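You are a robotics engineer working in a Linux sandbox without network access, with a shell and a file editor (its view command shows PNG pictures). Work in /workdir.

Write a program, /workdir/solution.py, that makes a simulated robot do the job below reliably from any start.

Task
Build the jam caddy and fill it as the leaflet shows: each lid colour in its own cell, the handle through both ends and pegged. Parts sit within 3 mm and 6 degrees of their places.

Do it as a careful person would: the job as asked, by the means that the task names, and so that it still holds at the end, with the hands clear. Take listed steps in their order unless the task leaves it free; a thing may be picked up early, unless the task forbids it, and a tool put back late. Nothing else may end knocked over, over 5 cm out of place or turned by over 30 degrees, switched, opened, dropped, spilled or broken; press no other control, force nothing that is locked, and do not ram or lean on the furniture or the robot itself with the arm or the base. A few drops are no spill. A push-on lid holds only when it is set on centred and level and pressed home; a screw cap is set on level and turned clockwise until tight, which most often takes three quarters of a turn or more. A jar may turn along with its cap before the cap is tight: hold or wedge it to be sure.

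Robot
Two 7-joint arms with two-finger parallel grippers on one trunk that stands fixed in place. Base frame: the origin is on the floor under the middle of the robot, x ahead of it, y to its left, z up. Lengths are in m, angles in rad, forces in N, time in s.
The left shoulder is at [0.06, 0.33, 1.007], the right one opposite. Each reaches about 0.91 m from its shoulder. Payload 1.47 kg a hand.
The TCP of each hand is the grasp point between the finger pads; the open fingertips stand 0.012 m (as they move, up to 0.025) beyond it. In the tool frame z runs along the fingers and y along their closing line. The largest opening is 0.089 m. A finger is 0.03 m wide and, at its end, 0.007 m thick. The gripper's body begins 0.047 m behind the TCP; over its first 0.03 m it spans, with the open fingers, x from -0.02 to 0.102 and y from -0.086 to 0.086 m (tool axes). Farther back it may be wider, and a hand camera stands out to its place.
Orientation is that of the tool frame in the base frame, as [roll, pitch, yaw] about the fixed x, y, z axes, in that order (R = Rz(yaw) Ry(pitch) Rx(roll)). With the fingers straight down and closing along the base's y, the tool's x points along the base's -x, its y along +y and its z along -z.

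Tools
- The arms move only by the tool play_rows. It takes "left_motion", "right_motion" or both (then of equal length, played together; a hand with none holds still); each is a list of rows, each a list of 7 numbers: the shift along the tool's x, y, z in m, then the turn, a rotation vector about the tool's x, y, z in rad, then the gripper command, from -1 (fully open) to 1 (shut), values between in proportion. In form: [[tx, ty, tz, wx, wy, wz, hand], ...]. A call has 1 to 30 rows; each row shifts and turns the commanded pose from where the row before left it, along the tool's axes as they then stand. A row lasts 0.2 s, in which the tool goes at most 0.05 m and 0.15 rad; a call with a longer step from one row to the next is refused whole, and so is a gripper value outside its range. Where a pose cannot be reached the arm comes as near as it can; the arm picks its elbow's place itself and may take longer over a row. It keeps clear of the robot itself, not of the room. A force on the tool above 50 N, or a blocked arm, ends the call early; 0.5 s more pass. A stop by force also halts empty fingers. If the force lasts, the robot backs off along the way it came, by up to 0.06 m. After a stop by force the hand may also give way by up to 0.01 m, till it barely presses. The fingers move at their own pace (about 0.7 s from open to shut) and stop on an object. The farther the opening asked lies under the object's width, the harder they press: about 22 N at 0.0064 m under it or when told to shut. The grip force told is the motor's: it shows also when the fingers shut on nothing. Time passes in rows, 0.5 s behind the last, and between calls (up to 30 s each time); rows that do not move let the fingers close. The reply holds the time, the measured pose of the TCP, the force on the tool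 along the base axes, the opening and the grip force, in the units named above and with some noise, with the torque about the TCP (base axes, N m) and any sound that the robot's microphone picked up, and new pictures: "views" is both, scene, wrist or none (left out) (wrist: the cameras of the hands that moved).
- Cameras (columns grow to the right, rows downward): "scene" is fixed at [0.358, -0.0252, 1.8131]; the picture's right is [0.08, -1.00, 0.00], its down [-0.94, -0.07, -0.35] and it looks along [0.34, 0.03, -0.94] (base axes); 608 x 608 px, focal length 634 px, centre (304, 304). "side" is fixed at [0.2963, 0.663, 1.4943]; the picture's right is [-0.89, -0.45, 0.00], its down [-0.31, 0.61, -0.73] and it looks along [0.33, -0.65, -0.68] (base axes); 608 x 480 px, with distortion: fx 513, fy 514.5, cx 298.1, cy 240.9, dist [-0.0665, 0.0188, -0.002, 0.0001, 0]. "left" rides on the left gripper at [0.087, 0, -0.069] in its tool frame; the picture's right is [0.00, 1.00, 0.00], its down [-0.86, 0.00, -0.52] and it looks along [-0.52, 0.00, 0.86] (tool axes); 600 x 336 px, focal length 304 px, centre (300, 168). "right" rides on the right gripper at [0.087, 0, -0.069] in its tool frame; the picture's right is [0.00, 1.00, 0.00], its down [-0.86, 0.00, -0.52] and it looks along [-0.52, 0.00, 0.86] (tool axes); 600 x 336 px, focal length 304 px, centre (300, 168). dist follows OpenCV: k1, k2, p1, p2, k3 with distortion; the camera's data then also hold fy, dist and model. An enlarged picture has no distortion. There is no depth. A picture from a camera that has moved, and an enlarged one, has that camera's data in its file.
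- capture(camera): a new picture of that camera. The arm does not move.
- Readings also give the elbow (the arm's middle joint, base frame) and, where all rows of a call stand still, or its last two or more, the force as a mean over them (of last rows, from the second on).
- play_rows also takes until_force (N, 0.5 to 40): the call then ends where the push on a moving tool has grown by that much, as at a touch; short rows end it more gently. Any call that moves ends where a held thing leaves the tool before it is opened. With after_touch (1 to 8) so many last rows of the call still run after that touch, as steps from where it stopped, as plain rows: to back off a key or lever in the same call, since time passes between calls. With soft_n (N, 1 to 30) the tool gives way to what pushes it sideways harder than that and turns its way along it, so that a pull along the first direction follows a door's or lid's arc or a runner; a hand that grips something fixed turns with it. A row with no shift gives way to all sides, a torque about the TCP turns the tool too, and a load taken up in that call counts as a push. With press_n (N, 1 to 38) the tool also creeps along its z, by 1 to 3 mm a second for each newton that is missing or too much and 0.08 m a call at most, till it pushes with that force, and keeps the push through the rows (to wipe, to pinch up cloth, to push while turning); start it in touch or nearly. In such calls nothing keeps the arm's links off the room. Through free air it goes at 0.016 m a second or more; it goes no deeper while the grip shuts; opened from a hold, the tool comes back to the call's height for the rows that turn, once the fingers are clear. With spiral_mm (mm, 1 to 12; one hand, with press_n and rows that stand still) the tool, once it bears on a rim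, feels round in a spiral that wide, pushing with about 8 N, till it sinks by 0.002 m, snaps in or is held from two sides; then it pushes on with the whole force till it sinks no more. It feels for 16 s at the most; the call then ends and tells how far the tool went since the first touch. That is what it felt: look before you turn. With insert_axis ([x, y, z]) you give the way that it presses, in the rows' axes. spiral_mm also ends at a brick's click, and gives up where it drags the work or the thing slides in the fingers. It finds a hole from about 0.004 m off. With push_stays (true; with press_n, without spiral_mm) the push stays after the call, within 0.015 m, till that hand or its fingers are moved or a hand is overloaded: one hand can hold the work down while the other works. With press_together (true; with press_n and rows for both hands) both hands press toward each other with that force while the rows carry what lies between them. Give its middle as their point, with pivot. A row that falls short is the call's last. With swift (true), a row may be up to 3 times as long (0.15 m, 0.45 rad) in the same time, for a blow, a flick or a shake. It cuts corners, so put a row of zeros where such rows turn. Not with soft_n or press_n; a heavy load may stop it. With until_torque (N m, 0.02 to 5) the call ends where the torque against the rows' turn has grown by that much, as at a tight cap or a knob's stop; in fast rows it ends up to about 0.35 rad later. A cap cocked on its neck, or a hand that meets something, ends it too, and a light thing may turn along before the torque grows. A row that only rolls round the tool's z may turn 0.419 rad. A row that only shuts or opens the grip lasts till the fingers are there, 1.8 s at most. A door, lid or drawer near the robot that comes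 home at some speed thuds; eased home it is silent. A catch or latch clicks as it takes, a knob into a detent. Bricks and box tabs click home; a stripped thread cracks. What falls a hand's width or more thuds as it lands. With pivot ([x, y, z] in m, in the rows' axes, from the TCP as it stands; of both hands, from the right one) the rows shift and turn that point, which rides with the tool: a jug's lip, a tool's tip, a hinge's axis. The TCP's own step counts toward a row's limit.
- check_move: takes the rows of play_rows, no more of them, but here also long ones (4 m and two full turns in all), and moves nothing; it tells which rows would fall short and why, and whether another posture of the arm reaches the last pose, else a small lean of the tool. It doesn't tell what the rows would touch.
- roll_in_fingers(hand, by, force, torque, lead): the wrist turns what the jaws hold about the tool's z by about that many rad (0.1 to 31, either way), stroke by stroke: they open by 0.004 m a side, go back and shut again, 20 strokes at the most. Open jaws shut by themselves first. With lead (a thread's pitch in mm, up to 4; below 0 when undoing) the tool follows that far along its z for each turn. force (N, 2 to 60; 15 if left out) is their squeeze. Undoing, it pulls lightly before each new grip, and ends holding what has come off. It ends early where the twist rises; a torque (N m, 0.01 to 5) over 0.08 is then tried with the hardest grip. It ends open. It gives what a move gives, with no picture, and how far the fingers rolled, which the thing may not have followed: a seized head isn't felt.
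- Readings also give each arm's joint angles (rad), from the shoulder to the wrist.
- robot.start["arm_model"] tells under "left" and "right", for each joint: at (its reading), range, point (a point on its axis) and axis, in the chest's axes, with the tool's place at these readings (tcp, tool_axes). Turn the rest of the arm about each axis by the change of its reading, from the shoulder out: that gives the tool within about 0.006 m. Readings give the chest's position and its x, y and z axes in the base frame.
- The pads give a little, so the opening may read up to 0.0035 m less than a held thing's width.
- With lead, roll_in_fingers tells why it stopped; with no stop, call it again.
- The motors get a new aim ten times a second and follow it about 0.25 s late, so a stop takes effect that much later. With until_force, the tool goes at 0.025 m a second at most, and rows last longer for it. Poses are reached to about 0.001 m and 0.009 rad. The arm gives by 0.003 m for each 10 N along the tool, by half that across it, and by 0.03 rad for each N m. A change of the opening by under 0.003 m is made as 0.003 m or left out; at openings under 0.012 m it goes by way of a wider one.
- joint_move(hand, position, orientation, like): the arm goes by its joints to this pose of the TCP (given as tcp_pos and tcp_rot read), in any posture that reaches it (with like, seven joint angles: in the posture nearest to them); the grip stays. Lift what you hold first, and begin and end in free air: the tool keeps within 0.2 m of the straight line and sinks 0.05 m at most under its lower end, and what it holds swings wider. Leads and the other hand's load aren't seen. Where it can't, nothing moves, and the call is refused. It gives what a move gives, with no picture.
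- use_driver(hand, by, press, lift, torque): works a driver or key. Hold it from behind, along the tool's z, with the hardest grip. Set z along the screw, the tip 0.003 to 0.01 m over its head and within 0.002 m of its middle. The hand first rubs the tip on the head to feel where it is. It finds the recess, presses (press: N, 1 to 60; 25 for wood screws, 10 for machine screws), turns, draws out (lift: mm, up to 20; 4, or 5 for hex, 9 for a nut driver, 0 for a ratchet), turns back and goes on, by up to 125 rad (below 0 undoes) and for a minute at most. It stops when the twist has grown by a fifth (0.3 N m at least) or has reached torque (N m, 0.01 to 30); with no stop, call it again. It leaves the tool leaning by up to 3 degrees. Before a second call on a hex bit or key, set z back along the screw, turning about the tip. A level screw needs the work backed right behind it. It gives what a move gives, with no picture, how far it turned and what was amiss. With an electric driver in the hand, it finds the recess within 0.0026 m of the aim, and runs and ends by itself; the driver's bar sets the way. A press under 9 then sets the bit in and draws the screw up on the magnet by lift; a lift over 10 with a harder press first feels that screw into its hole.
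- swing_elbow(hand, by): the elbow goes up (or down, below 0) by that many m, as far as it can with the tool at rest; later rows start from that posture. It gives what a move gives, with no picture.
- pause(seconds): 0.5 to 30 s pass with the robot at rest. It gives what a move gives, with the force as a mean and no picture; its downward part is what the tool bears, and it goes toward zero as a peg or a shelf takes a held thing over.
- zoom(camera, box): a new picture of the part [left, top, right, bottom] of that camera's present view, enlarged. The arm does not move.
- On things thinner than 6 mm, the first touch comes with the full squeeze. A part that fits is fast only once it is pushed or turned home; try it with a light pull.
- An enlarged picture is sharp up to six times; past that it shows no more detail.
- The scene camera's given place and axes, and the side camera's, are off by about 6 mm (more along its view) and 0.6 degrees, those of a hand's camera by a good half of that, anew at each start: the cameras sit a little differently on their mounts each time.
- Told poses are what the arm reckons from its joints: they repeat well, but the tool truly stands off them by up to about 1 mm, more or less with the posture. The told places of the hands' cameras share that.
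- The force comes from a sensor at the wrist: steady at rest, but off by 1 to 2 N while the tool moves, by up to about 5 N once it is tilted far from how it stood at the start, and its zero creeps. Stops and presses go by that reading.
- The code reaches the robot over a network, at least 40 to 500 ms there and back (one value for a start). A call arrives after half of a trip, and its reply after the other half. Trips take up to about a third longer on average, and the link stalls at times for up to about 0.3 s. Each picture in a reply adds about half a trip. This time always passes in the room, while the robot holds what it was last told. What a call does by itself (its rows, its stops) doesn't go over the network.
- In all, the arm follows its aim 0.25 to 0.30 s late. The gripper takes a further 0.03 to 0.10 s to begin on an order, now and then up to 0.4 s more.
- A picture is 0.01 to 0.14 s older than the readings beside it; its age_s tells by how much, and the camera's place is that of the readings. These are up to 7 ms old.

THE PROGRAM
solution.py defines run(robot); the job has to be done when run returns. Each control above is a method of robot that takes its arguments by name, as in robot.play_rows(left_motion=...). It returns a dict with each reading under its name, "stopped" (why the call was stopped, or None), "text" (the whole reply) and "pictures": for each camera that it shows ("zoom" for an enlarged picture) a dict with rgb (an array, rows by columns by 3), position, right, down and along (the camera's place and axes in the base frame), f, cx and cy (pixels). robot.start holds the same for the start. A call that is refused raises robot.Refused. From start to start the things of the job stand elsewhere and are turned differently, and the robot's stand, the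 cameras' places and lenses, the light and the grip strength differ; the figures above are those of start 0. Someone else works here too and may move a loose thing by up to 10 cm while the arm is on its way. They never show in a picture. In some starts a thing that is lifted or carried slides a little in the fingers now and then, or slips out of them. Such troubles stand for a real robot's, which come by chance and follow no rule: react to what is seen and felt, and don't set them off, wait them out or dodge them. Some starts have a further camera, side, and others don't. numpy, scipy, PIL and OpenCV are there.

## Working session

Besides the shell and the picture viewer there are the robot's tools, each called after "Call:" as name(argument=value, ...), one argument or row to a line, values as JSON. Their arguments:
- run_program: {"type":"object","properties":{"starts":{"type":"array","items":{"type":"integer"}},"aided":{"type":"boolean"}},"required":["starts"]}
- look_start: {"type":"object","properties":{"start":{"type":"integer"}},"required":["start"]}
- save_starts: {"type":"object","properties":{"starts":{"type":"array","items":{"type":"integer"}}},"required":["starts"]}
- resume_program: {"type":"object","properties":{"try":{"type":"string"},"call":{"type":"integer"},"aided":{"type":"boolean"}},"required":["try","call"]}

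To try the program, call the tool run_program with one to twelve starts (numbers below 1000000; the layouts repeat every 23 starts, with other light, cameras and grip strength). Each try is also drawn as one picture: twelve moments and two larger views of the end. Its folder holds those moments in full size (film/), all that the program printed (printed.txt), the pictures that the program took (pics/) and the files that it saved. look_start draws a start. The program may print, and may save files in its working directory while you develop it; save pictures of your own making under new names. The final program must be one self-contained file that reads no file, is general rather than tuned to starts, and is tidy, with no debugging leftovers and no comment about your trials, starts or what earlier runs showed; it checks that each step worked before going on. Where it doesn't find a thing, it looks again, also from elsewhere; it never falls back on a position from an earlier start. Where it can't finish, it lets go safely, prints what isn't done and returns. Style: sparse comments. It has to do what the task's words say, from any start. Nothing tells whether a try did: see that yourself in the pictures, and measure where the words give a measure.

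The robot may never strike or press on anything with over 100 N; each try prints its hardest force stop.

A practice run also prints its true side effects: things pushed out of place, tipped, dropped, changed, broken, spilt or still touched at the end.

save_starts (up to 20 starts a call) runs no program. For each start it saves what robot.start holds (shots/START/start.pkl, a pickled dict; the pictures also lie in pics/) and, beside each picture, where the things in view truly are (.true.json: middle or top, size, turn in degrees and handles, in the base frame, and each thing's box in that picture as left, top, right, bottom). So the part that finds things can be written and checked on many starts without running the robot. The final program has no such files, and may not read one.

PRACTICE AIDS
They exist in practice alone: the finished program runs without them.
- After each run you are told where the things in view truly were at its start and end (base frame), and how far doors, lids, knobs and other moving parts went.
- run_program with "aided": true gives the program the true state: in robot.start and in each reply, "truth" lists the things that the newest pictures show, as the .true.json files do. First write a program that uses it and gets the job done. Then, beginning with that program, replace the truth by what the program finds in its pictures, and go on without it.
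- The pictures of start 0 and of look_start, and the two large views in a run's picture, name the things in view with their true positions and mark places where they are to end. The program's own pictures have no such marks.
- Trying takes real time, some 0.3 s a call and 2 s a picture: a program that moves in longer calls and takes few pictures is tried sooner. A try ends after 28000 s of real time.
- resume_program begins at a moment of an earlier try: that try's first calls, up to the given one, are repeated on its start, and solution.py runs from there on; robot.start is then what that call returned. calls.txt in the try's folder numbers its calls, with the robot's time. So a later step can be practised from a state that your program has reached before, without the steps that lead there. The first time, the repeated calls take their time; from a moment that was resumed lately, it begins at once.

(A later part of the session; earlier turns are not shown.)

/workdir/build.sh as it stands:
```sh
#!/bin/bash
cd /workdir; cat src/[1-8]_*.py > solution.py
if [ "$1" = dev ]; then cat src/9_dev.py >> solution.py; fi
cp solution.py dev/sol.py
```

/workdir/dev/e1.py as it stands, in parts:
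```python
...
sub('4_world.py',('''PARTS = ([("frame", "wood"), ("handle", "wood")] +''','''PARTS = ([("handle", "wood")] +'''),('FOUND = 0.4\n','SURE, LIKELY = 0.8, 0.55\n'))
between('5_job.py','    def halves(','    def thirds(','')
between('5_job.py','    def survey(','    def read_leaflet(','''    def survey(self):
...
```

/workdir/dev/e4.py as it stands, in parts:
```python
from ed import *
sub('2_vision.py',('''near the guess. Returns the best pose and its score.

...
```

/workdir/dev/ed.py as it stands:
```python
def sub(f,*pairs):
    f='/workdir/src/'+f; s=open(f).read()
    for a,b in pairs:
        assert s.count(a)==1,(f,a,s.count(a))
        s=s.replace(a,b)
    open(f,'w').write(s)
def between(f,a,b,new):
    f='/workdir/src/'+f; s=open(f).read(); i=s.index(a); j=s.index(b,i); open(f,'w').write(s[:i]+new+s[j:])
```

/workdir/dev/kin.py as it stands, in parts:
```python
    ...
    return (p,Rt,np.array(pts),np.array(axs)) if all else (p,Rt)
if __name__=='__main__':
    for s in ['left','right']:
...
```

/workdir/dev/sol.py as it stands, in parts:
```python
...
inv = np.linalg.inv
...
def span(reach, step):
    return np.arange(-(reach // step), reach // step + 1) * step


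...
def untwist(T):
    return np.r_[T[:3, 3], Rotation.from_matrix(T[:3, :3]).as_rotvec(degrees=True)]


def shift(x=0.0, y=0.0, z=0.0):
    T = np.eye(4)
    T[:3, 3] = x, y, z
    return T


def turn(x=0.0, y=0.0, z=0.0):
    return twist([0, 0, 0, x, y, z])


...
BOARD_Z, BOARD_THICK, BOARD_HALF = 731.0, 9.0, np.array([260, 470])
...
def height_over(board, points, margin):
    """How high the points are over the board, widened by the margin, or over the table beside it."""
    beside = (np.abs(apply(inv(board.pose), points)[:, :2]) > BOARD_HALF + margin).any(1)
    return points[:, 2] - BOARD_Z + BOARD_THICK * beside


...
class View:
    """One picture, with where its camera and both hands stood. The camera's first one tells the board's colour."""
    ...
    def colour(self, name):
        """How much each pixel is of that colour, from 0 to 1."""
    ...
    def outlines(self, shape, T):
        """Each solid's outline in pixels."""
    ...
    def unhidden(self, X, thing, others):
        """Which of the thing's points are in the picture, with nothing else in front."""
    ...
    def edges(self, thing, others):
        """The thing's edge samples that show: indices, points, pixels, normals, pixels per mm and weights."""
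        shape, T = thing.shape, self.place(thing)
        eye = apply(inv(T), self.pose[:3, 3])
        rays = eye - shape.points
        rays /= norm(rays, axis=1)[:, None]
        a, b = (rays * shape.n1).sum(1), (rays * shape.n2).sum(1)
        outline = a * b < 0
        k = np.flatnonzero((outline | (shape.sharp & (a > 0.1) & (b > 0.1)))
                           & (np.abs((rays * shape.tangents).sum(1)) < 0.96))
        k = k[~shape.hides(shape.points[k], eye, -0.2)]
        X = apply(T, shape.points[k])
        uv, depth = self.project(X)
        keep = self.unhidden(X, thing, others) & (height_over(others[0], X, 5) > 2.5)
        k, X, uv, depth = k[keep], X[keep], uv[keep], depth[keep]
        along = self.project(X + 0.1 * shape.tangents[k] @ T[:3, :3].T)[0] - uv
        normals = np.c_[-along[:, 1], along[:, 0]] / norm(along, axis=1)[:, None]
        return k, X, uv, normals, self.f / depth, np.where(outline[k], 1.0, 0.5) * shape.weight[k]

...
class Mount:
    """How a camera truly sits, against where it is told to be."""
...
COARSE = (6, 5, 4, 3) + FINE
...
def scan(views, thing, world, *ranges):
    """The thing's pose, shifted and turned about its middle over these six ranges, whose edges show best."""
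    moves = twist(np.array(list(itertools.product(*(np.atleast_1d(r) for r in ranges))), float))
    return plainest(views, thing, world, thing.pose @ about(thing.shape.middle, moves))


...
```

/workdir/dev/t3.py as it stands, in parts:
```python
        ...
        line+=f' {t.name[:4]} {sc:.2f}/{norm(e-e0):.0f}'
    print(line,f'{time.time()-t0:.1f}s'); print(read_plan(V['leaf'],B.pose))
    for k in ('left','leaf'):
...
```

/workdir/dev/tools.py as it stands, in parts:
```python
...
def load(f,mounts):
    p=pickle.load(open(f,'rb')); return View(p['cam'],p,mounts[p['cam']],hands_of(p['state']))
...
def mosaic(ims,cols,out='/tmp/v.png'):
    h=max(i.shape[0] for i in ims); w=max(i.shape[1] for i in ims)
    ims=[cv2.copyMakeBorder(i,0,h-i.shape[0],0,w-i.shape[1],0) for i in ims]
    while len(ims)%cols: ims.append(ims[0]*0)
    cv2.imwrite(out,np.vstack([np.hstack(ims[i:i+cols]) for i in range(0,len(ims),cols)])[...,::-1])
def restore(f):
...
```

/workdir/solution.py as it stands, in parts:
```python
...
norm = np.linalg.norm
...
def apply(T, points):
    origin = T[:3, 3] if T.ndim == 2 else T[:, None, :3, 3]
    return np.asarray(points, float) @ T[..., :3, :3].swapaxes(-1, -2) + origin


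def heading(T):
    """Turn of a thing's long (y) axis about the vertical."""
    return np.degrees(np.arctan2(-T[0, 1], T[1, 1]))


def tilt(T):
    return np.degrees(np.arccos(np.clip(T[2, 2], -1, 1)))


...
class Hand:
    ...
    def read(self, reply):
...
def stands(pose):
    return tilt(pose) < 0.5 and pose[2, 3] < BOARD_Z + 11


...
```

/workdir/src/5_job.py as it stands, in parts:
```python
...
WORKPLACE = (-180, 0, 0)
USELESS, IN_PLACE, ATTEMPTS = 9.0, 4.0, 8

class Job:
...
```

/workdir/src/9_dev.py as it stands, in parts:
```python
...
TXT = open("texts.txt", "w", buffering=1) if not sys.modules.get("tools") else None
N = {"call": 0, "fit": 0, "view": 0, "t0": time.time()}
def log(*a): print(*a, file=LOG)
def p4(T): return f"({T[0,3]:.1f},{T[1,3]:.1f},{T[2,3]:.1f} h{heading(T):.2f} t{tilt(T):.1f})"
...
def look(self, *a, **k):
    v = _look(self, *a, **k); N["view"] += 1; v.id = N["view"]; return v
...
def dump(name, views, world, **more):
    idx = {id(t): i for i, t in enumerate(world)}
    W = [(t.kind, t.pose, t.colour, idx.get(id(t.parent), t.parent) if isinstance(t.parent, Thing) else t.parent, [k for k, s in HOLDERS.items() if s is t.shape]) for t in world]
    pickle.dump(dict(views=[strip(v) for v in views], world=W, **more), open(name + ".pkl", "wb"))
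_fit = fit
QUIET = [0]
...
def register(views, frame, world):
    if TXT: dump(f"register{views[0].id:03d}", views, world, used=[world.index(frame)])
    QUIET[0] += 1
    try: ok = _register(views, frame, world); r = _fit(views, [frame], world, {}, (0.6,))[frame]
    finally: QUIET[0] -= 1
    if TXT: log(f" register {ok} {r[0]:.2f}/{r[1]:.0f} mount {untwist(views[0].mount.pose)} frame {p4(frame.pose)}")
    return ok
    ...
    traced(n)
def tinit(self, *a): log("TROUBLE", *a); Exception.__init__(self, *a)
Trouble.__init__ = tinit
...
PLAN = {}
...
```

View /tmp/v.png

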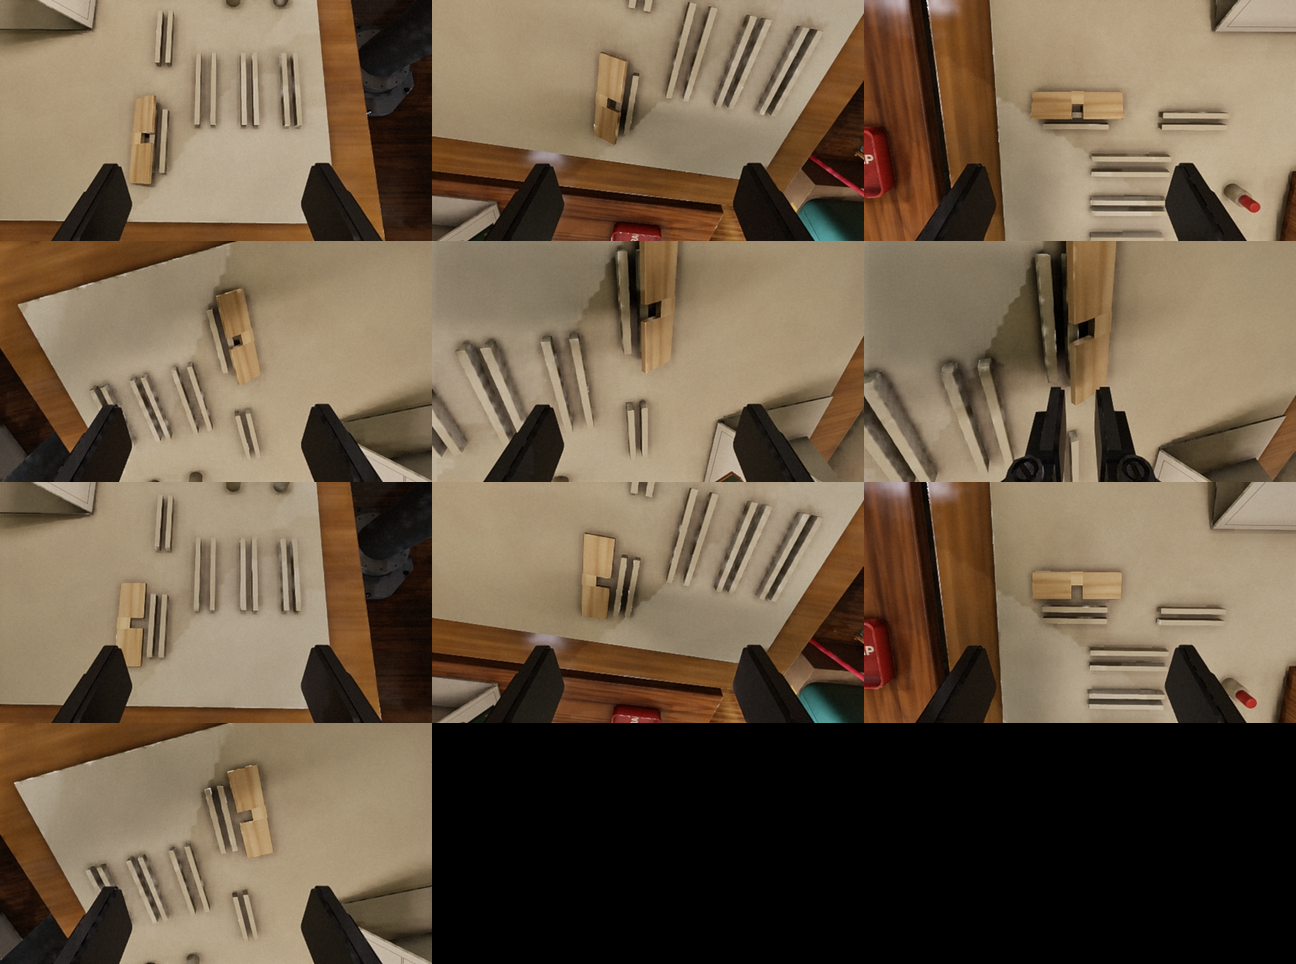

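```bash
cd /workdir && sed -n '1,33p;136,306p' src/9_dev.py; cat dev/mkdrops.py; cat dev/resume.json
```

```text
# ================= dev hooks =================
import pickle, re, sys, time, copy, traceback
np.set_printoptions(precision=2, suppress=True, linewidth=200)
LOG = open("log.txt", "w", buffering=1) if not sys.modules.get("tools") else sys.stdout
TXT = open("texts.txt", "w", buffering=1) if not sys.modules.get("tools") else None
N = {"call": 0, "fit": 0, "view": 0, "t0": time.time()}
def log(*a): print(*a, file=LOG)
def p4(T): return f"({T[0,3]:.1f},{T[1,3]:.1f},{T[2,3]:.1f} h{heading(T):.2f} t{tilt(T):.1f})"
_call = Rig.call
def call(self, name, **k):
    r = _call(self, name, **k); N["call"] += 1
    if name not in ("capture", "zoom"):
        h = self.hands[k.get("hand") or ("left" if "left_motion" in k else "right")]
        snd = [l for l in r["text"].split("\n") if re.match(r"\s*(sound|heard|micro|note|warn)", l, re.I)]
        log(f"  #{N['call']} {name[:5]} {h.side[0]} {p4(h.pose)} w{h.opening:.1f} F{h.force} sp{h.spare_reach(h.pose):.0f} j7 {h.joints[6]:.1f} ey{h.elbow[1]:.0f}",
            k.get("until_force", ""), (r["stopped"] or "")[:75], r.get("heard") or "")
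        N["text"] = r["text"]; TXT.write(f"#{N['call']} {sorted(set(r) - set(self.robot.start))} {r['text']}\n")
    return r
Rig.call = call
_look = Rig.look
def look(self, *a, **k):
    v = _look(self, *a, **k); N["view"] += 1; v.id = N["view"]; return v
Rig.look = look
def strip(v):
    return dict(camera=v.camera, rgb=cv2.imencode(".png", v.rgb)[1], told=v.told, f=v.f, centre=v.centre, hands=v.hands, cream=v.cream, mount=v.mount.pose, nudge=v.nudge)
def dump(name, views, world, **more):
    idx = {id(t): i for i, t in enumerate(world)}
    W = [(t.kind, t.pose, t.colour, idx.get(id(t.parent), t.parent) if isinstance(t.parent, Thing) else t.parent, [k for k, s in HOLDERS.items() if s is t.shape]) for t in world]
    pickle.dump(dict(views=[strip(v) for v in views], world=W, **more), open(name + ".pkl", "wb"))
_fit = fit
QUIET = [0]
_insist2 = Job.insist
def insist2(self, step, *a):
    if a and PLAN:
        i = self.parts.index(a[0])
        if i in PLAN.get("skip", []) or (a[0].base is not self.frame and a[0].base not in self.done): return log("SKIP", a[0].name)
        try: return _insist2(self, step, *a)
        except Exception as e:
            log("GAVEUP", a[0].name, e)
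            try: self.finish()
            except Exception as e: log("finish failed", e)
    else: return _insist2(self, step, *a)
Job.insist = insist2
_run = Job.run
def run2(self):
    if os.path.exists("/workdir/dev/prepare_only"):
        try: self.insist(self.prepare)
        except Exception as e: print("FAILED", e); log(traceback.format_exc()[-900:])
        return
    return _run(self)
Job.run = run2
_find = Job.find_parts
def find2(self):
    r = _find(self)
    T = N.get("truth0") or []; T = T.get("things", T) if isinstance(T, dict) else T
    log("PARTS board", p4(self.board.pose), "frame", p4(self.frame.pose), [(t["name"], t.get("centre")) for t in T if "caddy" in t["name"] or "frame" in t["name"]][:1], " ".join(f"{t.name[:3]}({t.pose[0,3]-self.board.pose[0,3]:.0f},{t.pose[1,3]-self.board.pose[1,3]:.0f})" for t in r))
    return r
Job.find_parts = find2
_review = Job.review
def review2(self, peg):
    r = _review(self, peg)
    if peg is self.parts[-1] and PLAN.get("again", 0) > 0:
        PLAN["again"] -= 1
        for p in self.parts[-2:]:
            T = N.get("truth") or []; T = T.get("things", T) if isinstance(T, dict) else T
            log("AGAIN", [(t["name"], t.get("centre")) for t in T if t["name"][:3] in ("peg", "han", "cad")])
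            self.done.remove(p); self.attach(p, None)
            def again(p):
                if p in self.world and p.parent is None and self.misfit(p)[0] < IN_PLACE: 
                    hand = self.take(p); self.park(hand)
                self.set_in(p)
            self.insist(again, p)
        for p in self.parts[-2:]: self.insist(self.review, p)
    return r
Job.review = review2

# ---- the frame is moved without the job knowing
_insist3 = Job.insist
def insist3(self, step, *a):
    if a and str(self.parts.index(a[0])) in PLAN.get("shove", {}):
        dx, dy, da = PLAN["shove"].pop(str(self.parts.index(a[0])))
        frame, hand = self.frame, self.left
        believed = frame.pose
        self.park(self.right)
        H = shift(0, 89.3, PEAK) @ tool(180, 30)
        if self.approach(hand, frame, 7.9, frame.pose @ H, play=37):
            end = shift(dx, dy) @ frame.pose @ turn(z=da)
            hand.move(end @ inv(frame.pose) @ hand.aim, stride=8)
            hand.grip(30); hand.move(raised(hand.aim, 70)); hand.grip(OPEN); self.park(hand)
            log("SHOVED to", p4(end))
        frame.pose = believed
    return _insist3(self, step, *a)
Job.insist = insist3

# ---- resume from a saved world (dev/resume.json: {start: [run dir, pickle]})
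import types
def LENS(c): return types.SimpleNamespace(usual=c, cream=c)
def _views(d, rig):
    out = []
    for s in d["views"]:
        T = s["told"]; m = rig.mounts[s["camera"]]
        p = dict(rgb=cv2.imdecode(s["rgb"], 1), position=T[:3, 3] / 1000, right=T[:3, 0], down=T[:3, 1], along=T[:3, 2], f=s["f"], cx=s["centre"][0] + .5, cy=s["centre"][1] + .5)
        out.append(View(s["camera"], p, m, s["hands"], LENS(s["cream"])))
    return out
def revive(self, run, name):
    d = pickle.load(open(f"{run}/{name}.pkl", "rb"))
    self.earlier = _views(pickle.load(open(f"{run}/search_handle.pkl", "rb")), self.rig)
    last = [f for f in sorted(glob.glob(f"{run}/fit*.pkl"))][5]
    for s in pickle.load(open(last, "rb"))["views"]: self.rig.mounts[s["camera"]].pose = s["mount"]
    W = [Thing(k, p, c, HOLDERS[h[0]] if h else None, par) for k, p, c, par, h in d["world"]]
    for t in W:
        if isinstance(t.parent, int): t.parent = W[t.parent]
    lost = W[d["used"][0]]
    self.board, self.frame = W[0], [t for t in W if t.kind == "frame"][0]
    self.world = [t for t in W if t is not lost]; parts = []
    def add(name, base, goal):
        c = [t for t in W if t.name == name and t not in parts]
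        t = min(c, key=lambda t: (norm((t.pose - goal)[:3, 3]) if t.parent and norm((t.pose - goal)[:3, 3]) < 10 else 5000 if t.parent else 20 if t is lost else t.pose[0, 3]))
        t.base, t.goal, t.home = base, goal, self.frame.pose[:3, 3] + (0, -300 if t.kind in ("jar", "handle") else 300, 0)
        parts.append(t)
        if t.parent: self.done.append(t)
        return t
    for side in BOTH: add("slat", self.frame, shift(side * SLAT_X, 0, FLOOR))
    spine = add("long divider", self.frame, shift(z=FLOOR))
    for side in BOTH: add("short divider", spine, shift(y=-side * NOTCH_Y) @ turn(z=90))
    for (row, column), colour in zip(itertools.product(range(2), range(3)), "purple orange red yellow blue green".split()):
        add(f"{colour} jar", self.frame, shift((2 * row - 1) * CELL_X, (column - 1) * CELL_Y, FLOOR))
    bar = add("handle", self.frame, shift(z=HOLE_Z - 8))
    for side in BOTH: add("peg", bar, shift(0, side * PEG_Y, 16 - PEG_SHAFT))
    self.parts = parts; PLAN["skip"] = [i for i, t in enumerate(parts) if t in self.done] + PLAN.get("skip", [])
    log("REVIVED", lost.name, PLAN)
    for h in self.hands: h.command = float(np.clip(1 - 2 * h.opening / OPEN, -1, 1))
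    self.clear_hands(); self.check_frame()
_init2 = Job.__init__
def init2(self, robot):
    if "arm_model" in robot.start and "scene" in robot.start.get("pictures", {}) and robot.start.get("clock", 0) < 5: return _init2(self, robot)
    R = json.load(open("/workdir/dev/resume.json")); n = min(R, key=lambda k: abs(R[k][2] - robot.start["clock"]))
    run, name, _, skip = R[n]; start = pickle.load(open(f"/workdir/shots/{run.split('start')[-1]}/start.pkl", "rb"))
    class Robot:
        def __getattr__(s, k): return start | {k: v for k, v in robot.start.items() if k != "pictures"} if k == "start" else getattr(robot, k)
    _init2(self, Robot()); PLAN.clear(); PLAN["skip"] = skip
    self.prepare = lambda: revive(self, run, name)
Job.__init__ = init2

# ---- options {"jars": 1}: odd starts drop a late jar over the caddy, even ones leave the jars off centre
_seat, _centre, _set_in4 = Job.seat, Job.centre_jar, Job.set_in
def seat4(self, hand, thing, goal):
    key = int(abs(self.rig.robot.start["left_tcp_pos"][1]) * 1e4); i = self.parts.index(thing)
    if PLAN.get("jars") and key % 2 and i in (7 + key // 2 % 4, 10) and not PLAN.get(f"dropped{i}"):
        PLAN[f"dropped{i}"] = 1; look = self.inspect
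        def once(*a):
            look(*a); PLAN.setdefault("drop", {})[str(i)] = 0; del self.inspect
        self.inspect = once
    _seat(self, hand, thing, goal)
    if PLAN.get("jars") and not key % 2 and thing.kind == "jar":
        a = (key + 2 * i) % 4; hand.step((2 * (1 - 2 * (a % 2)), 2 * (1 - 2 * (a // 2)), 1), stride=2, guard=3); N["lazy"] = True
def centre4(self, hand, jar):
    log("CENTRE", jar.name, (jar.pose - jar.goal)[:3, 3], "lazy" * N.get("lazy", False))
    if not N.get("lazy"): _centre(self, hand, jar)
def set_in4(self, thing):
    try: return _set_in4(self, thing)
    finally: N["lazy"] = False
Job.seat, Job.centre_jar, Job.set_in = seat4, centre4, set_in4

# ---- dev/askew: the handle is pushed off centre before the pegs are reviewed
_review5 = Job.review
def review5(self, thing):
    if thing.kind == "peg" and os.path.exists("/workdir/dev/askew") and not N.get("askew"):
        N["askew"] = 1; key = int(abs(self.rig.robot.start["left_tcp_pos"][1]) * 1e4); bar = thing.base
        self.take_end(bar); self.right.step((0, round((2 if key % 2 else -2) - bar.pose[1, 3]), 0), stride=2, guard=3); self.release(self.right, self.frame)
        log("ASKEW", p4(bar.pose))
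    return _review5(self, thing)
Job.review = review5

# ---- options {"pegtest": n}: the first peg is let go n times, from several heights and with side loads
_release6 = Job.release
def truth_of(word, near):
    T = N.get("truth") or []; T = T.get("things", T) if isinstance(T, dict) else T
    c = [np.r_[np.array(t["centre"]) * 1000, t.get("tilt", 0)] for t in T if word in t["name"]]
    return min(c, key=lambda p: norm(p[:3] - near)) if c else np.full(4, np.nan)
def release6(self, hand, parent, slant=False):
    peg = hand.load
    if not (peg.kind == "peg" and parent is peg.base and N.get("truth")): return _release6(self, hand, parent, slant)
    at = self.place(peg)[:3, 3] + (0, 0, 20); level = (inv(self.place(parent) @ peg.goal) @ self.place(peg))[:3, 3]
    def state():
        self.rig.call("capture", camera=self.other(hand).side); return [truth_of(w, at) for w in ("peg", "handle", "frame")]
    a = state(); _release6(self, hand, parent, slant); b = state()
    log("PEGREL", "level", *level.round(1), "peg", *(b[0] - a[0]).round(), "bar", *(b[1] - a[1])[:3].round(), "off", *(b[1] - b[2])[:2].round(), "z", b[0][2].round())
Job.release = release6

# ---- plan "far": {part: [x, y, yaw]} lays that part down near the leaflet
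_fetch7 = Job.fetch
def fetch7(self, thing):
    i = str(self.parts.index(thing))
    if i in PLAN.get("far", {}):
        x, y, yaw = PLAN["far"].pop(i); hand = self.take(thing); self.park(self.other(hand))
        S = tool(yaw, 46); P = apply(S @ thing.pose, thing.shape.corners)
        T = hand.within_reach(shift(*apply(self.board.pose, (x, y, 0))) @ shift(*-P.mean(0)[:2], -P[:, 2].min()) @ S)
        self.travel(hand, hand.within_reach(raised(T, 40))); hand.move(raised(T, 1), guard=4); self.release(hand, None); self.lose(thing)
        log("FAR", p4(thing.pose)); raise Trouble("laid down far")
    return _fetch7(self, thing)
Job.fetch = fetch7
"""mkdrops.py 'start:part@row,part@row/skip,skip' ...   parts: 0,1 slats 2 long 3,4 short 5-10 jars 11 handle 12,13 pegs"""
import sys,json,pickle,glob,os
keys={}
for f in glob.glob('/workdir/shots/*/start.pkl'):
    s=pickle.load(open(f,'rb')); keys[f.split('/')[-2]]=list(s['left_tcp_pos'])+list(s['right_tcp_pos'])
plans={}
for a in sys.argv[1:]:
    n,r=a.split(':'); d,_,sk=r.partition('/')
    skip=[]
    for x in filter(None,sk.split(',')):
        lo,_,hi=x.partition('-'); skip+=range(int(lo),int(hi or lo)+1)
    plans[n]=dict(drop={x.split('@')[0]:int(x.split('@')[1]) for x in d.split(',') if '@' in x},skip=skip,shove={x.split('>')[0]:[float(v) for v in x.split('>')[1].split('_')] for x in d.split(',') if '>' in x})
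json.dump(dict(keys=keys,plans=plans),open('/workdir/dev/drops.json','w'))
print(len(keys),len({tuple(v) for v in keys.values()}))
{"125": ["/workdir/runs/026_start125", "carve125", 633.9, [8, 9, 10, 12, 13]],
 "122": ["/workdir/runs/026_start122", "carve197", 867.9, [13]],
 "120": ["/workdir/runs/026_start120", "carve203", 889.8, [13]]}
```

```bash
cd /workdir && for f in runs/0[12][0-9]_*/log.txt runs/04[2-4]_*/log.txt; do awk -v f=${f:5:12} '/left the tool/ {l=$0; getline n; if (n ~ /TROUBLE/) {split(l,a," "); split(n,b," "); match(l,/row [0-9]+/); print f, b[3], b[4], a[4], substr(l,RSTART,RLENGTH)}}' $f; done | head -50; grep -h "^PARTS" runs/044_*/log.txt | cut -c1-130
```

```text
017_start12/ purple jar (669.3,-228.4,823.2 row 4
018_start25/ short divider (712.2,194.7,908.6 row 4
018_start27/ yellow jar (577.8,-214.7,826.5 row 4
020_start55/ blue jar (661.9,-439.1,828.0 row 4
020_start56/ purple jar (677.4,-249.8,873.8 row 3
020_start58/ purple jar (667.7,-228.3,822.9 row 4
020_start58/ yellow jar (583.6,-230.7,827.3 row 4
020_start58/ blue jar (662.1,-398.5,827.2 row 4
020_start71/ short divider (731.2,322.9,798.2 row 4
020_start71/ peg has (598.2,288.8,924.0 row 10
021_start78/ peg has (670.0,117.2,794.7 row 2
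022_start82/ long divider (631.1,-52.2,928.2 row 16
022_start84/ short divider (669.0,208.3,927.6 row 10
022_start97/ purple jar (653.7,-244.9,874.2 row 3
023_start23/ blue jar (676.2,-372.5,831.0 row 4
023_start28/ short divider (629.0,191.7,925.5 row 12
023_start28/ handle has (725.3,-237.8,846.6 row 3
023_start31/ peg has (702.4,123.5,805.5 row 3
023_start31/ peg has (701.5,125.0,805.2 row 3
023_start31/ peg has (701.2,125.5,804.9 row 3
023_start31/ peg has (701.8,125.5,805.0 row 3
023_start32/ peg has (697.1,137.4,817.3 row 3
023_start32/ peg has (697.9,134.3,816.2 row 3
023_start32/ peg has (698.4,134.7,816.3 row 3
023_start32/ peg has (695.6,138.4,819.6 row 3
023_start32/ peg has (695.2,134.7,816.8 row 3
023_start32/ peg has (694.0,134.6,816.6 row 3
023_start34/ short divider (705.1,175.5,778.3 row 3
024_start101 orange jar (577.9,-445.6,875.1 row 3
024_start109 short divider (630.6,116.7,926.0 row 13
026_start122 purple jar (669.9,-240.3,825.6 row 4
026_start122 peg has (602.6,93.9,900.0 row 3
026_start123 handle has (735.0,-275.4,913.1 row 5
026_start125 slat has (557.5,-43.2,927.2 row 16
026_start125 red jar (677.7,-335.1,950.6 row 4
026_start126 short divider (725.9,265.6,925.8 row 5
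042_start188 peg has (589.2,114.1,884.5 row 3
042_start188 peg has (713.0,153.8,850.1 row 10
043_start199 handle has (746.6,-365.6,841.6 row 3
044_start210 green jar (668.0,33.3,825.1 row 4
044_start211 slat has (637.4,116.3,926.5 row 11
044_start212 long divider (679.4,189.0,927.2 row 6
044_start212 green jar (569.5,-313.6,959.2 row 5
044_start212 peg has (656.6,117.7,810.3 row 4
044_start214 blue jar (659.8,-407.6,881.0 row 3
044_start219 slat has (596.8,265.5,927.3 row 4
PARTS board (806.5,-28.5,731.0 h-2.00 t0.0) frame (634.4,-15.9,731.9 h0.02 t0.0) [('caddy frame', [0.745, -0.028, 0.795])] ora(-21
PARTS board (791.5,-16.5,731.0 h-2.00 t0.0) frame (611.3,-9.4,730.6 h-0.37 t0.0) [('caddy frame', [0.731, -0.01, 0.795])] ora(-216
PARTS board (785.5,-43.5,731.0 h-2.00 t0.0) frame (604.2,-32.3,732.1 h-0.09 t0.0) [('caddy frame', [0.724, -0.042, 0.795])] ora(-2
PARTS board (805.0,18.0,731.0 h1.00 t0.0) frame (625.8,13.8,731.4 h0.02 t0.0) [('caddy frame', [0.742, 0.017, 0.795])] sla(-216,29
PARTS board (797.4,-48.2,731.0 h-2.00 t0.0) frame (617.4,-41.4,731.3 h-0.06 t0.0) [('caddy frame', [0.737, -0.038, 0.795])] ora(-2
PARTS board (805.0,-73.6,731.0 h-3.00 t0.0) frame (615.0,-62.6,730.9 h-0.45 t0.0) [('caddy frame', [0.743, -0.07, 0.795])] ora(-22
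PARTS board (794.4,-43.5,731.0 h2.00 t0.0) frame (614.8,-49.6,731.2 h0.17 t0.0) [('caddy frame', [0.731, -0.041, 0.795])] sla(-223
PARTS board (785.5,-22.5,731.0 h-2.00 t0.0) frame (602.3,-14.0,732.1 h-0.02 t0.0) [('caddy frame', [0.721, -0.025, 0.795])] ora(-2
PARTS board (796.0,-24.0,731.0 h-2.00 t0.0) frame (620.7,-18.0,731.3 h0.38 t0.0) [('caddy frame', [0.734, -0.024, 0.795])] ora(-21
PARTS board (800.5,-34.5,731.0 h1.00 t0.0) frame (614.0,-43.9,731.9 h-0.12 t0.0) [('caddy frame', [0.741, -0.035, 0.795])] sla(-21
PARTS board (800.5,-61.5,731.0 h3.00 t0.0) frame (619.4,-71.7,730.8 h-0.51 t0.0) [('caddy frame', [0.738, -0.065, 0.795])] sla(-22
PARTS board (793.0,16.5,731.0 h-1.00 t0.0) frame (613.9,19.7,730.8 h0.04 t0.0) [('caddy frame', [0.734, 0.021, 0.795])] ora(-211,-
```

```bash
cd /workdir && echo '{"skip":[5,6,7,8,9,10,11,12,13]}' > dev/options.json && python - <<'E'
import sys; sys.path.insert(0,'dev')
from ed import *
sub('9_dev.py',("    if a and PLAN:\n        i = self.parts.index(a[0])\n","    if a and PLAN:\n        i = self.parts.index(a[0])\n        if N.get('gaveup') and PLAN.get('stop'): return\n"),
("""            log("GAVEUP", a[0].name, e)
""","""            log("GAVEUP", a[0].name, e); N["gaveup"] = 1; print("GAVEUP", a[0].name, e)
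"""),
("""def tinit(self, *a):""","""_approach = Job.approach
def approach(self, hand, thing, width, T, play, slant=False, loosely=False):
    if thing.kind != "frame" and not stands(thing.pose) and TXT:
        N["pick"] = N.get("pick", 0) + 1; w = self.world
        dump(f"pick{N['pick']:03d}", [self.rig.look(hand.side)], w, used=[w.index(thing)], T=T, width=width, side=hand.side)
        key = {"red": "strawb", "orange": "apricot", "purple": "plum", "green": "goose", "blue": "blueb", "yellow": "lemon"}.get(thing.colour, thing.kind)
        r = _approach(self, hand, thing, width, T, play, slant, loosely)
        Tr = N.get("truth") or []; Tr = Tr.get("things", Tr) if isinstance(Tr, dict) else Tr
        mid = apply(thing.pose, thing.shape.middle); c = [t for t in Tr if key in t["name"]]
        t = min(c, key=lambda t: norm(np.array(t["centre"]) * 1000 - mid)) if c else {}
        log(f"PICK{N['pick']} {thing.name} {'ok' if r else 'MISS'} {'anyhow' if loosely else 'plain'} w{width:.0f}/{hand.opening:.0f} est {mid.round()} h{heading(thing.pose):.0f} t{tilt(thing.pose):.0f} true {t.get('centre')} {t.get('yaw')} {t.get('tilt')} tool {p4(T)}")
        return r
    return _approach(self, hand, thing, width, T, play, slant, loosely)
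Job.approach = approach
def tinit(self, *a):"""))
sub('5_job.py',("ATTEMPTS = 9.0, 4.0, 8","ATTEMPTS = 9.0, 4.0, 8"))
E
echo '{"skip":[5,6,7,8,9,10,11,12,13],"stop":1}' > dev/options.json; echo 'ATTEMPTS = 4' >> src/9_dev.py; ./build.sh dev; python -c "import ast;ast.parse(open('solution.py').read())"
```

```text
(no output)
```

Call:
run_program(
  starts=[1000,1008],
  aided=true,
)

```text
start 1000: the program ran to its end; ended at 506 s after 241 calls; force stops 0; side effects: none; picture: runs/046_start1000/film.png
truly, at the start (base frame, m): caddy frame middle [0.721, -0.025, 0.795], turned -92.0 degrees; side slat middle [0.583, 0.281, 0.748], turned -92.0 degrees; side slat middle [0.638, 0.278, 0.748], turned -92.0 degrees; long divider middle [0.696, 0.276, 0.748], turned -92.0 degrees; short divider middle [0.757, 0.344, 0.748], turned -92.0 degrees; short divider middle [0.752, 0.199, 0.748], turned -92.0 degrees; strawberry jam jar middle [0.65, -0.317, 0.76], turned -117.0 degrees; apricot jam jar middle [0.562, -0.399, 0.76], turned -100.0 degrees; plum jam jar middle [0.653, -0.233, 0.76], turned -83.0 degrees; gooseberry jam jar middle [0.565, -0.314, 0.76], turned -116.0 degrees; blueberry jam jar middle [0.646, -0.402, 0.76], turned -99.0 degrees; lemon jam jar middle [0.568, -0.229, 0.76], turned -82.0 degrees; handle bar middle [0.73, -0.316, 0.749], turned -92.0 degrees; peg middle [0.582, 0.141, 0.752], turned -92.0 degrees; peg middle [0.652, 0.138, 0.752], turned -92.0 degrees; cream work board middle [0.781, -0.027, 0.738], turned -92.0 degrees
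truly, at the end (base frame, m): caddy frame middle [0.583, -0.012, 0.795], turned -90.0 degrees; side slat middle [0.642, -0.012, 0.756], turned -90.0 degrees; side slat middle [0.524, -0.011, 0.756], turned -90.0 degrees; long divider middle [0.583, -0.012, 0.756], turned -90.0 degrees; short divider middle [0.583, 0.015, 0.756], turned 179.0 degrees; short divider middle [0.582, -0.041, 0.756], turned 0.0 degrees; strawberry jam jar middle [0.65, -0.317, 0.76], turned -117.0 degrees; apricot jam jar middle [0.561, -0.399, 0.76], turned -100.0 degrees; plum jam jar middle [0.653, -0.233, 0.76], turned -83.0 degrees; gooseberry jam jar middle [0.565, -0.314, 0.76], turned -116.0 degrees; blueberry jam jar middle [0.646, -0.402, 0.76], turned -99.0 degrees; lemon jam jar middle [0.568, -0.229, 0.76], turned -82.0 degrees; handle bar middle [0.73, -0.315, 0.749], turned -92.0 degrees; peg middle [0.582, 0.14, 0.752], turned -92.0 degrees; peg middle [0.652, 0.138, 0.752], turned -92.0 degrees; cream work board middle [0.781, -0.027, 0.738], turned -92.0 degrees
The caddy is built and filled.

start 1008: the program ran to its end; ended at 486 s after 237 calls; force stops 0; side effects: none; picture: runs/046_start1008/film.png
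truly, at the start (base frame, m): caddy frame middle [0.74, 0.039, 0.795], turned -91.0 degrees; side slat middle [0.595, 0.341, 0.748], turned -91.0 degrees; side slat middle [0.65, 0.34, 0.748], turned -91.0 degrees; long divider middle [0.708, 0.339, 0.748], turned -91.0 degrees; short divider middle [0.768, 0.408, 0.748], turned -91.0 degrees; short divider middle [0.766, 0.263, 0.748], turned -91.0 degrees; strawberry jam jar middle [0.675, -0.255, 0.76], turned -116.0 degrees; apricot jam jar middle [0.589, -0.339, 0.76], turned -99.0 degrees; plum jam jar middle [0.677, -0.17, 0.76], turned -82.0 degrees; gooseberry jam jar middle [0.59, -0.254, 0.76], turned -115.0 degrees; blueberry jam jar middle [0.674, -0.34, 0.76], turned -98.0 degrees; lemon jam jar middle [0.592, -0.169, 0.76], turned -81.0 degrees; handle bar middle [0.755, -0.252, 0.749], turned -91.0 degrees; peg middle [0.598, 0.201, 0.752], turned -91.0 degrees; peg middle [0.668, 0.2, 0.752], turned -91.0 degrees
truly, at the end (base frame, m): caddy frame middle [0.628, 0.03, 0.795], turned -90.0 degrees; side slat middle [0.688, 0.03, 0.756], turned -90.0 degrees; side slat middle [0.569, 0.03, 0.756], turned -90.0 degrees; long divider middle [0.628, 0.03, 0.756], turned -90.0 degrees; short divider middle [0.629, 0.057, 0.756], turned 180.0 degrees; short divider middle [0.628, 0.002, 0.756], turned 0.0 degrees; strawberry jam jar middle [0.675, -0.255, 0.76], turned -116.0 degrees; apricot jam jar middle [0.589, -0.339, 0.76], turned -99.0 degrees; plum jam jar middle [0.677, -0.17, 0.76], turned -82.0 degrees; gooseberry jam jar middle [0.59, -0.254, 0.76], turned -115.0 degrees; blueberry jam jar middle [0.674, -0.34, 0.76], turned -98.0 degrees; lemon jam jar middle [0.592, -0.169, 0.76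], turned -81.0 degrees; handle bar middle [0.755, -0.252, 0.749], turned -91.0 degrees; peg middle [0.598, 0.201, 0.752], turned -91.0 degrees; peg middle [0.668, 0.2, 0.752], turned -91.0 degrees; cream work board middle [0.8, 0.038, 0.738], turned -91.0 degrees
The caddy is built and filled.
```

```bash
cd /workdir; grep -h "^PARTS" runs/046_*/log.txt | cut -c1-330; grep -n "calibrate\|draw_frame\|register\|sight.* frame" runs/046_start1000/log.txt | cut -c1-170 | head -24; grep -n "" runs/045_start1008/calls.txt | sed -n '180,250p' | awk '{printf "%s@%s:%s ",$1,$2,substr($4,1,4)}' | sed 's/[0-9]*:\([0-9]*@\)/\1/g'
```

```text
PARTS board (763.0,-19.5,731.0 h1.00 t0.0) frame (584.6,-15.5,732.7 h0.02 t0.0) [('caddy frame', [0.721, -0.025, 0.795])] ora(-202,-381) gre(-198,-296) yel(-195,-211) peg(-181,161) sla(-180,301) sla(-126,299) blu(-116,-385) red(-113,-299) peg(-111,158) pur(-110,-214) lon(-68,297) han(-32,-298) sho(-11,219) sho(-6,365)
PARTS board (800.5,34.5,731.0 h-1.00 t0.0) frame (626.3,30.4,732.8 h0.25 t0.0) [('caddy frame', [0.74, 0.039, 0.795])] ora(-213,-375) gre(-212,-290) yel(-210,-204) sla(-207,308) peg(-204,167) sla(-152,307) peg(-134,166) blu(-128,-377) red(-127,-291) pur(-125,-206) lon(-94,305) han(-46,-287) sho(-36,229) sho(-34,375)
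5: sight3 frame r15 True 0.66 0.50 (726.2,-15.6,731.4 h-1.75 t0.0) moved 6.6
6: sight3 frame r15 False 0.09 0.26 (726.0,67.1,731.0 h1.00 t0.0) moved 0.0
7: sight4 frame r15 False 0.14 0.67 (491.1,314.6,731.0 h1.00 t0.0) moved 0.0
8: sight4 frame r15 False 0.14 0.67 (488.7,324.6,731.0 h1.00 t0.0) moved 0.0
9:calibrate left [call 7, 31s]
14: register True 0.92/675 mount [ 0.27 -0.99  9.42  0.03 -0.41  0.08] frame (723.1,-27.0,731.0 h-2.12 t0.0)
15:calibrate right [call 12, 49s]
19: register True 0.90/716 mount [-0.2  -2.26 -2.02 -0.07  0.11 -0.03] frame (720.2,-25.1,731.0 h-2.27 t0.0)
20:draw_frame_near  [call 16, 66s]
22: sight8 frame r30 True 0.94 0.67 (722.2,-22.9,730.2 h-2.07 t0.0) moved 3.4
25: sight9 frame r0 True 0.88 0.60 (722.1,-23.1,730.4 h-2.21 t0.0) moved 0.5
32: sight10 frame r30 True 0.88 0.67 (585.9,-13.3,730.2 h0.11 t0.0) moved 2.0
33:calibrate left [call 28, 120s]
40: register True 0.89/2966 mount [ 2.28  0.55  9.36 -0.02 -0.28  0.2 ] frame (584.6,-15.6,731.1 h-0.10 t0.0)
41:calibrate right [call 38, 172s]
49: register True 0.87/3020 mount [ 0.27 -2.53 -3.46 -0.09  0.1  -0.15] frame (584.6,-15.5,732.7 h0.02 t0.0)
50:calibrate_scene  [call 49, 235s]
52:draw_frame_near  [call 50, 250s]
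180@367.9:play 181@369.0:play 182@370.6:play 183@372.6:play 184@374.4:play 185@375.8:play 186@377.4:play 187@380.2:play 188@382.0:play 189@383.9:play 190@385.5:play 191@387.3:play 192@389.1:play 193@389.6:capt 194@390.2:zoom 195@390.9:zoom 196@397.6:play 197@399.2:play 198@399.7:capt 199@402.1:play 200@403.4:play 201@403.9:capt 202@406.6:play 203@408.2:play 204@410.3:play 205@411.9:play 206@413.9:play 207@415.4:play 208@416.7:play 209@423.2:play 210@424.7:join 211@426.5:play 212@427.8:play 213@429.1:play 214@436.1:play 215@437.7:play 216@439.1:join 217@440.3:play 218@440.8:zoom 219@441.6:zoom 220@442.3:zoom 221@443.0:zoom 222@444.1:zoom 223@444.8:zoom 224@445.6:zoom 225@450.7:play 226@453.1:play 227@453.6:capt 228@456.8:play 229@457.2:capt 230@461.7:play 231@462.3:capt 232@466.3:play 233@466.7:capt 234@473.3:play 235@474.7:swin 236@476.9:join 237@495.7:play 238@497.5:play 239@504.7:play 240@506.3:play 241@506.8:capt 242@509.1:play 243@510.6:play 244@511.0:capt 245@513.7:play 246@515.1:play 247@516.5:play 248@518.3:play 249@520.1:play 250@521.9:play 
```

Call:
save_starts(
  starts=[1000,1008,223,224,230,231,232,233,234,235,236,237,238,239,240,241,242,244,245,246],
)

```text
shots/1000: start.pkl, pics/000_scene.true.json, pics/000_right.true.json, pics/000_left.true.json, pics/000_side.true.json
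shots/1008: start.pkl, pics/000_scene.true.json, pics/000_right.true.json, pics/000_left.true.json, pics/000_side.true.json
shots/223: start.pkl, pics/000_scene.true.json, pics/000_right.true.json, pics/000_left.true.json, pics/000_side.true.json
shots/224: start.pkl, pics/000_scene.true.json, pics/000_right.true.json, pics/000_left.true.json, pics/000_side.true.json
shots/230: start.pkl, pics/000_scene.true.json, pics/000_right.true.json, pics/000_left.true.json, pics/000_side.true.json
shots/231: start.pkl, pics/000_scene.true.json, pics/000_right.true.json, pics/000_left.true.json, pics/000_side.true.json
shots/232: start.pkl, pics/000_scene.true.json, pics/000_right.true.json, pics/000_left.true.json, pics/000_side.true.json
shots/233: start.pkl, pics/000_scene.true.json, pics/000_right.true.json, pics/000_left.true.json, pics/000_side.true.json
shots/234: start.pkl, pics/000_scene.true.json, pics/000_right.true.json, pics/000_left.true.json, pics/000_side.true.json
shots/235: start.pkl, pics/000_scene.true.json, pics/000_right.true.json, pics/000_left.true.json, pics/000_side.true.json
shots/236: start.pkl, pics/000_scene.true.json, pics/000_right.true.json, pics/000_left.true.json, pics/000_side.true.json
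shots/237: start.pkl, pics/000_scene.true.json, pics/000_right.true.json, pics/000_left.true.json, pics/000_side.true.json
shots/238: start.pkl, pics/000_scene.true.json, pics/000_right.true.json, pics/000_left.true.json, pics/000_side.true.json
shots/239: start.pkl, pics/000_scene.true.json, pics/000_right.true.json, pics/000_left.true.json, pics/000_side.true.json
shots/240: start.pkl, pics/000_scene.true.json, pics/000_right.true.json, pics/000_left.true.json, pics/000_side.true.json
shots/241: start.pkl, pics/000_scene.true.json, pics/000_right.true.json, pics/000_left.true.json, pics/000_side.true.json
shots/242: start.pkl, pics/000_scene.true.json, pics/000_right.true.json, pics/000_left.true.json, pics/000_side.true.json
shots/244: start.pkl, pics/000_scene.true.json, pics/000_right.true.json, pics/000_left.true.json, pics/000_side.true.json
shots/245: start.pkl, pics/000_scene.true.json, pics/000_right.true.json, pics/000_left.true.json, pics/000_side.true.json
shots/246: start.pkl, pics/000_scene.true.json, pics/000_right.true.json, pics/000_left.true.json, pics/000_side.true.json
```

```bash
cd /workdir/dev && python - <<'E'
from ed import *
sub('2_vision.py',("""        keep = self.unhidden(X, thing, others) & (height_over(others[0], X, 5) > 2.5)
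""","""        keep = self.unhidden(X, thing, others) & ((height_over(others[0], X, 5) > 2.5) | (thing.kind == "board"))
"""))
E
cd .. && ./build.sh dev && cd dev && cat > t102.py <<'E'
from tools import *
import sol,glob,json,re,os; sol.QUIET[0]=9
from multiprocessing import Pool
LAY={}
for f in glob.glob('/workdir/shots/*/pics/000_scene.true.json'):
    try: T=json.load(open(f))
    except Exception: continue
    T=T.get('things',T) if isinstance(T,dict) else T
    for t in T:
        if 'frame' in t['name']:
            a=t['yaw']+90; LAY[int(f.split('/')[3])%23]=shift(t['centre'][0]*1000,t['centre'][1]*1000,BOARD_Z)@turn(z=a)@shift(60)
def e(P,T): d=untwist(inv(T)@P); return f'{d[0]:5.1f} {d[1]:5.1f} {d[5]:4.1f}'
def one(d):
    n=int(d.split('start')[1])
    if n%23 not in LAY: return ''
    out=d[14:]
    for name in ('search_frame','search_handle'):
        V,U,W,_,_=restore(f'{d}/{name}.pkl'); b=W[0]; out+=' | '+e(b.pose,LAY[n%23]); t0=time.time()
        W=W[:1] if name=='search_frame' else W
        b.pose=scan(V,b,W,span(30,1.5),span(30,1.5),0,0,0,span(5,0.25))
        r=sol._fit(V,[b],W,{b:(6,6,0,0,0,1)},COARSE)[b]
        out+=' -> '+e(b.pose,LAY[n%23])+f' {r[0]:.2f}/{r[1]:.0f}'
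    return out+f' {time.time()-t0:.1f}s'
if __name__=='__main__':
  D=[d for d in sorted(glob.glob('/workdir/runs/04[2-6]_*')) if os.path.exists(d+'/search_handle.pkl')]
  with Pool(2) as P:
    for s in P.imap(one,D):
        if s: print(s,flush=True)
E
OMP_NUM_THREADS=1 timeout 500 python t102.py
```

```text
042_start188 |  -7.0  -0.1  1.0 ->  -5.8  -1.3  0.8 0.80/65 |  -1.0   1.6  1.0 ->  -0.3   0.4  0.5 0.98/61 0.6s
042_start189 |  -2.8  -3.0 -0.0 ->  -4.9  -0.9 -0.0 0.69/101 |   3.1  -1.1 -0.0 ->   0.5   0.8  0.6 0.75/97 0.9s
042_start190 |  -3.0   0.0 -1.0 ->  -2.7  -2.2 -0.5 0.69/104 |   1.5  -0.0 -1.0 ->   1.7   0.4 -0.5 0.66/104 1.0s
042_start191 |  -7.0   0.9 -0.0 ->  -7.9   0.6 -0.3 0.53/106 |   3.5   1.3 -0.0 ->   2.1   0.9  0.3 0.63/107 1.1s
042_start192 |  12.6   8.8 -1.0 ->  10.4   5.3 -0.6 0.54/109 |   3.9   1.0 -1.0 ->   1.7  -0.7 -1.3 0.77/107 1.1s
042_start193 | -10.6  12.6 -0.0 -> -11.1  14.4 -0.1 0.57/99 |   2.0   2.8 -0.0 ->   2.0   0.5  0.3 0.71/100 1.0s
042_start195 |   3.8 -20.8 -1.0 ->   2.1 -18.1 -0.9 0.56/108 |   4.6  -2.7 -1.0 ->   1.5   2.0 -0.1 0.60/110 1.1s
042_start196 |   1.8  10.1  0.0 ->   1.7  11.1 -0.1 0.71/81 |   3.4   5.6  0.0 ->   1.6   2.1 -0.1 0.82/83 0.8s
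043_start197 |   0.9  -5.1 -0.0 ->   1.5  -3.3  0.3 0.66/107 |  -0.5  -0.5 -0.0 ->   0.9   0.7  0.3 0.74/107 1.1s
043_start198 |   1.3   4.8  0.0 ->   2.0   5.1  0.0 0.72/78 |   1.3   3.3  0.0 ->   2.0  -0.7 -0.0 0.82/77 0.8s
043_start199 |  -1.0  -2.0  0.0 ->   1.7  -1.3 -0.1 0.47/97 |   0.5   1.1  0.0 ->   2.7   1.1  0.0 0.65/97 0.9s
043_start201 |  -4.1   4.0  1.0 ->   7.4   1.2 -0.3 0.60/101 | -11.5  -0.6  1.0 ->   1.0   0.3 -0.0 0.64/96 0.9s
043_start207 |   8.1  -4.8  1.0 ->   8.6  -1.8  0.8 0.63/113 |   0.5  -0.5  1.0 ->   1.5   1.5  0.5 0.72/112 1.0s
043_start208 |  -6.7   4.2  0.0 ->  -4.9   4.2  0.4 1.00/62 |  -0.9   0.9  0.0 ->   1.4   0.5  0.1 0.94/57 0.6s
043_start209 |  -1.0  -2.0 -0.0 -> -26.5  -3.7 -0.9 0.61/84 |  -4.0   1.0 -0.0 ->   0.0   2.1  0.3 0.68/75 0.7s
043_start215 |  -4.1 -16.1 -1.0 ->  -3.7 -17.0 -0.7 0.78/101 |   1.3  -2.3 -1.0 ->   1.5  -0.9 -0.4 0.79/101 1.0s
044_start210 |   8.7   9.4 -0.0 ->   8.1   9.6  0.2 0.70/80 |   1.5   1.6 -0.0 ->   2.1  -0.3  0.0 0.73/80 0.9s
044_start211 |  -6.1 -24.1 -0.0 ->  -5.7 -26.8  0.1 0.54/106 |   0.7  -4.4 -0.0 ->   2.2   0.8  0.4 0.55/110 1.0s
044_start212 |   2.8   6.3  1.0 ->   3.9   5.8  0.4 0.64/110 |   1.5   1.7  1.0 ->   1.8   0.0  0.2 0.73/110 1.1s
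044_start213 |   6.3  14.8 -0.0 ->   6.8  12.3  0.2 0.61/102 |   3.0  -0.1 -0.0 ->   1.1   0.6 -0.4 0.73/104 1.0s
044_start214 |  17.7 -19.3 -0.0 ->  17.7 -19.9  0.4 0.48/110 |   0.7  -8.1 -0.0 ->   1.1   1.1  0.2 0.61/111 1.1s
044_start216 |  -9.8  -2.4 -0.0 ->  -9.7  -0.7 -0.2 0.69/86 |   2.1  -0.3 -0.0 ->   1.8   3.0  0.4 0.73/78 0.7s
044_start217 |   4.2 -24.3  0.0 ->   1.8 -26.0  0.3 0.71/83 |   3.3  -4.7  0.0 ->   0.9  -1.1 -0.1 0.76/82 0.9s
044_start218 |   2.8   6.2 -0.0 ->   1.5   7.0 -0.1 0.62/108 |   4.4   4.7 -0.0 ->   1.7   1.8 -0.0 0.72/109 1.2s
044_start219 |   5.0   1.1 -1.0 ->   4.3   1.3 -0.5 0.77/106 |   2.0   1.1 -1.0 ->   1.1   1.5 -0.1 0.73/104 1.0s
044_start220 |  -5.1  -5.0 -0.0 ->  -2.8 -10.2 -0.5 0.50/104 |  -0.5  -0.5 -0.0 ->   1.5   1.3  0.3 0.55/100 1.0s
044_start221 |  -7.8   2.3  0.0 ->  -7.6   4.8 -0.3 0.60/106 |   2.6   0.3  0.0 ->   1.3   1.2 -0.0 0.71/106 1.1s
044_start222 |   8.4 -22.8  0.0 ->   8.6 -25.0  0.0 0.56/112 |  -1.0  -3.5  0.0 ->  -0.3   1.5  0.2 0.62/111 1.1s
046_start1000 | -15.5  14.6  3.0 -> -33.2  14.2  2.6 0.64/77 | -18.2   7.0  3.0 -> -35.2   2.9  2.1 0.64/76 0.7s
046_start1008 |   8.2 -10.8  0.0 ->   7.3 -13.1 -0.1 0.64/81 |   0.5  -3.5  0.0 ->  -0.5  -1.3  0.1 0.62/80 0.8s
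```

```bash
cd /workdir/dev && cat > t103.py <<'E'
from tools import *
import glob,json
ims=[]
for d in ('046_start1000','043_start209'):
    f=sorted(glob.glob(f'/workdir/runs/{d}/pics/*_scene.png'))[1]
    p=json.load(open(f[:-4]+'.json')); p['rgb']=cv2.imread(f)[...,::-1].copy(); v=View('scene',p,Mount(),{})
    b=restore(f'/workdir/runs/{d}/search_frame.pkl')[2][0]
    im=v.rgb.copy()
    for o in v.outlines(b.shape,b.pose): cv2.polylines(im,[o.astype(np.int32)],True,(0,255,255),1)
    ims+=[im,(np.dstack([v.colour('cream')]*3)*255).astype(np.uint8)]
mosaic(ims,2)
E
python t103.py
```

```text
(no output)
```

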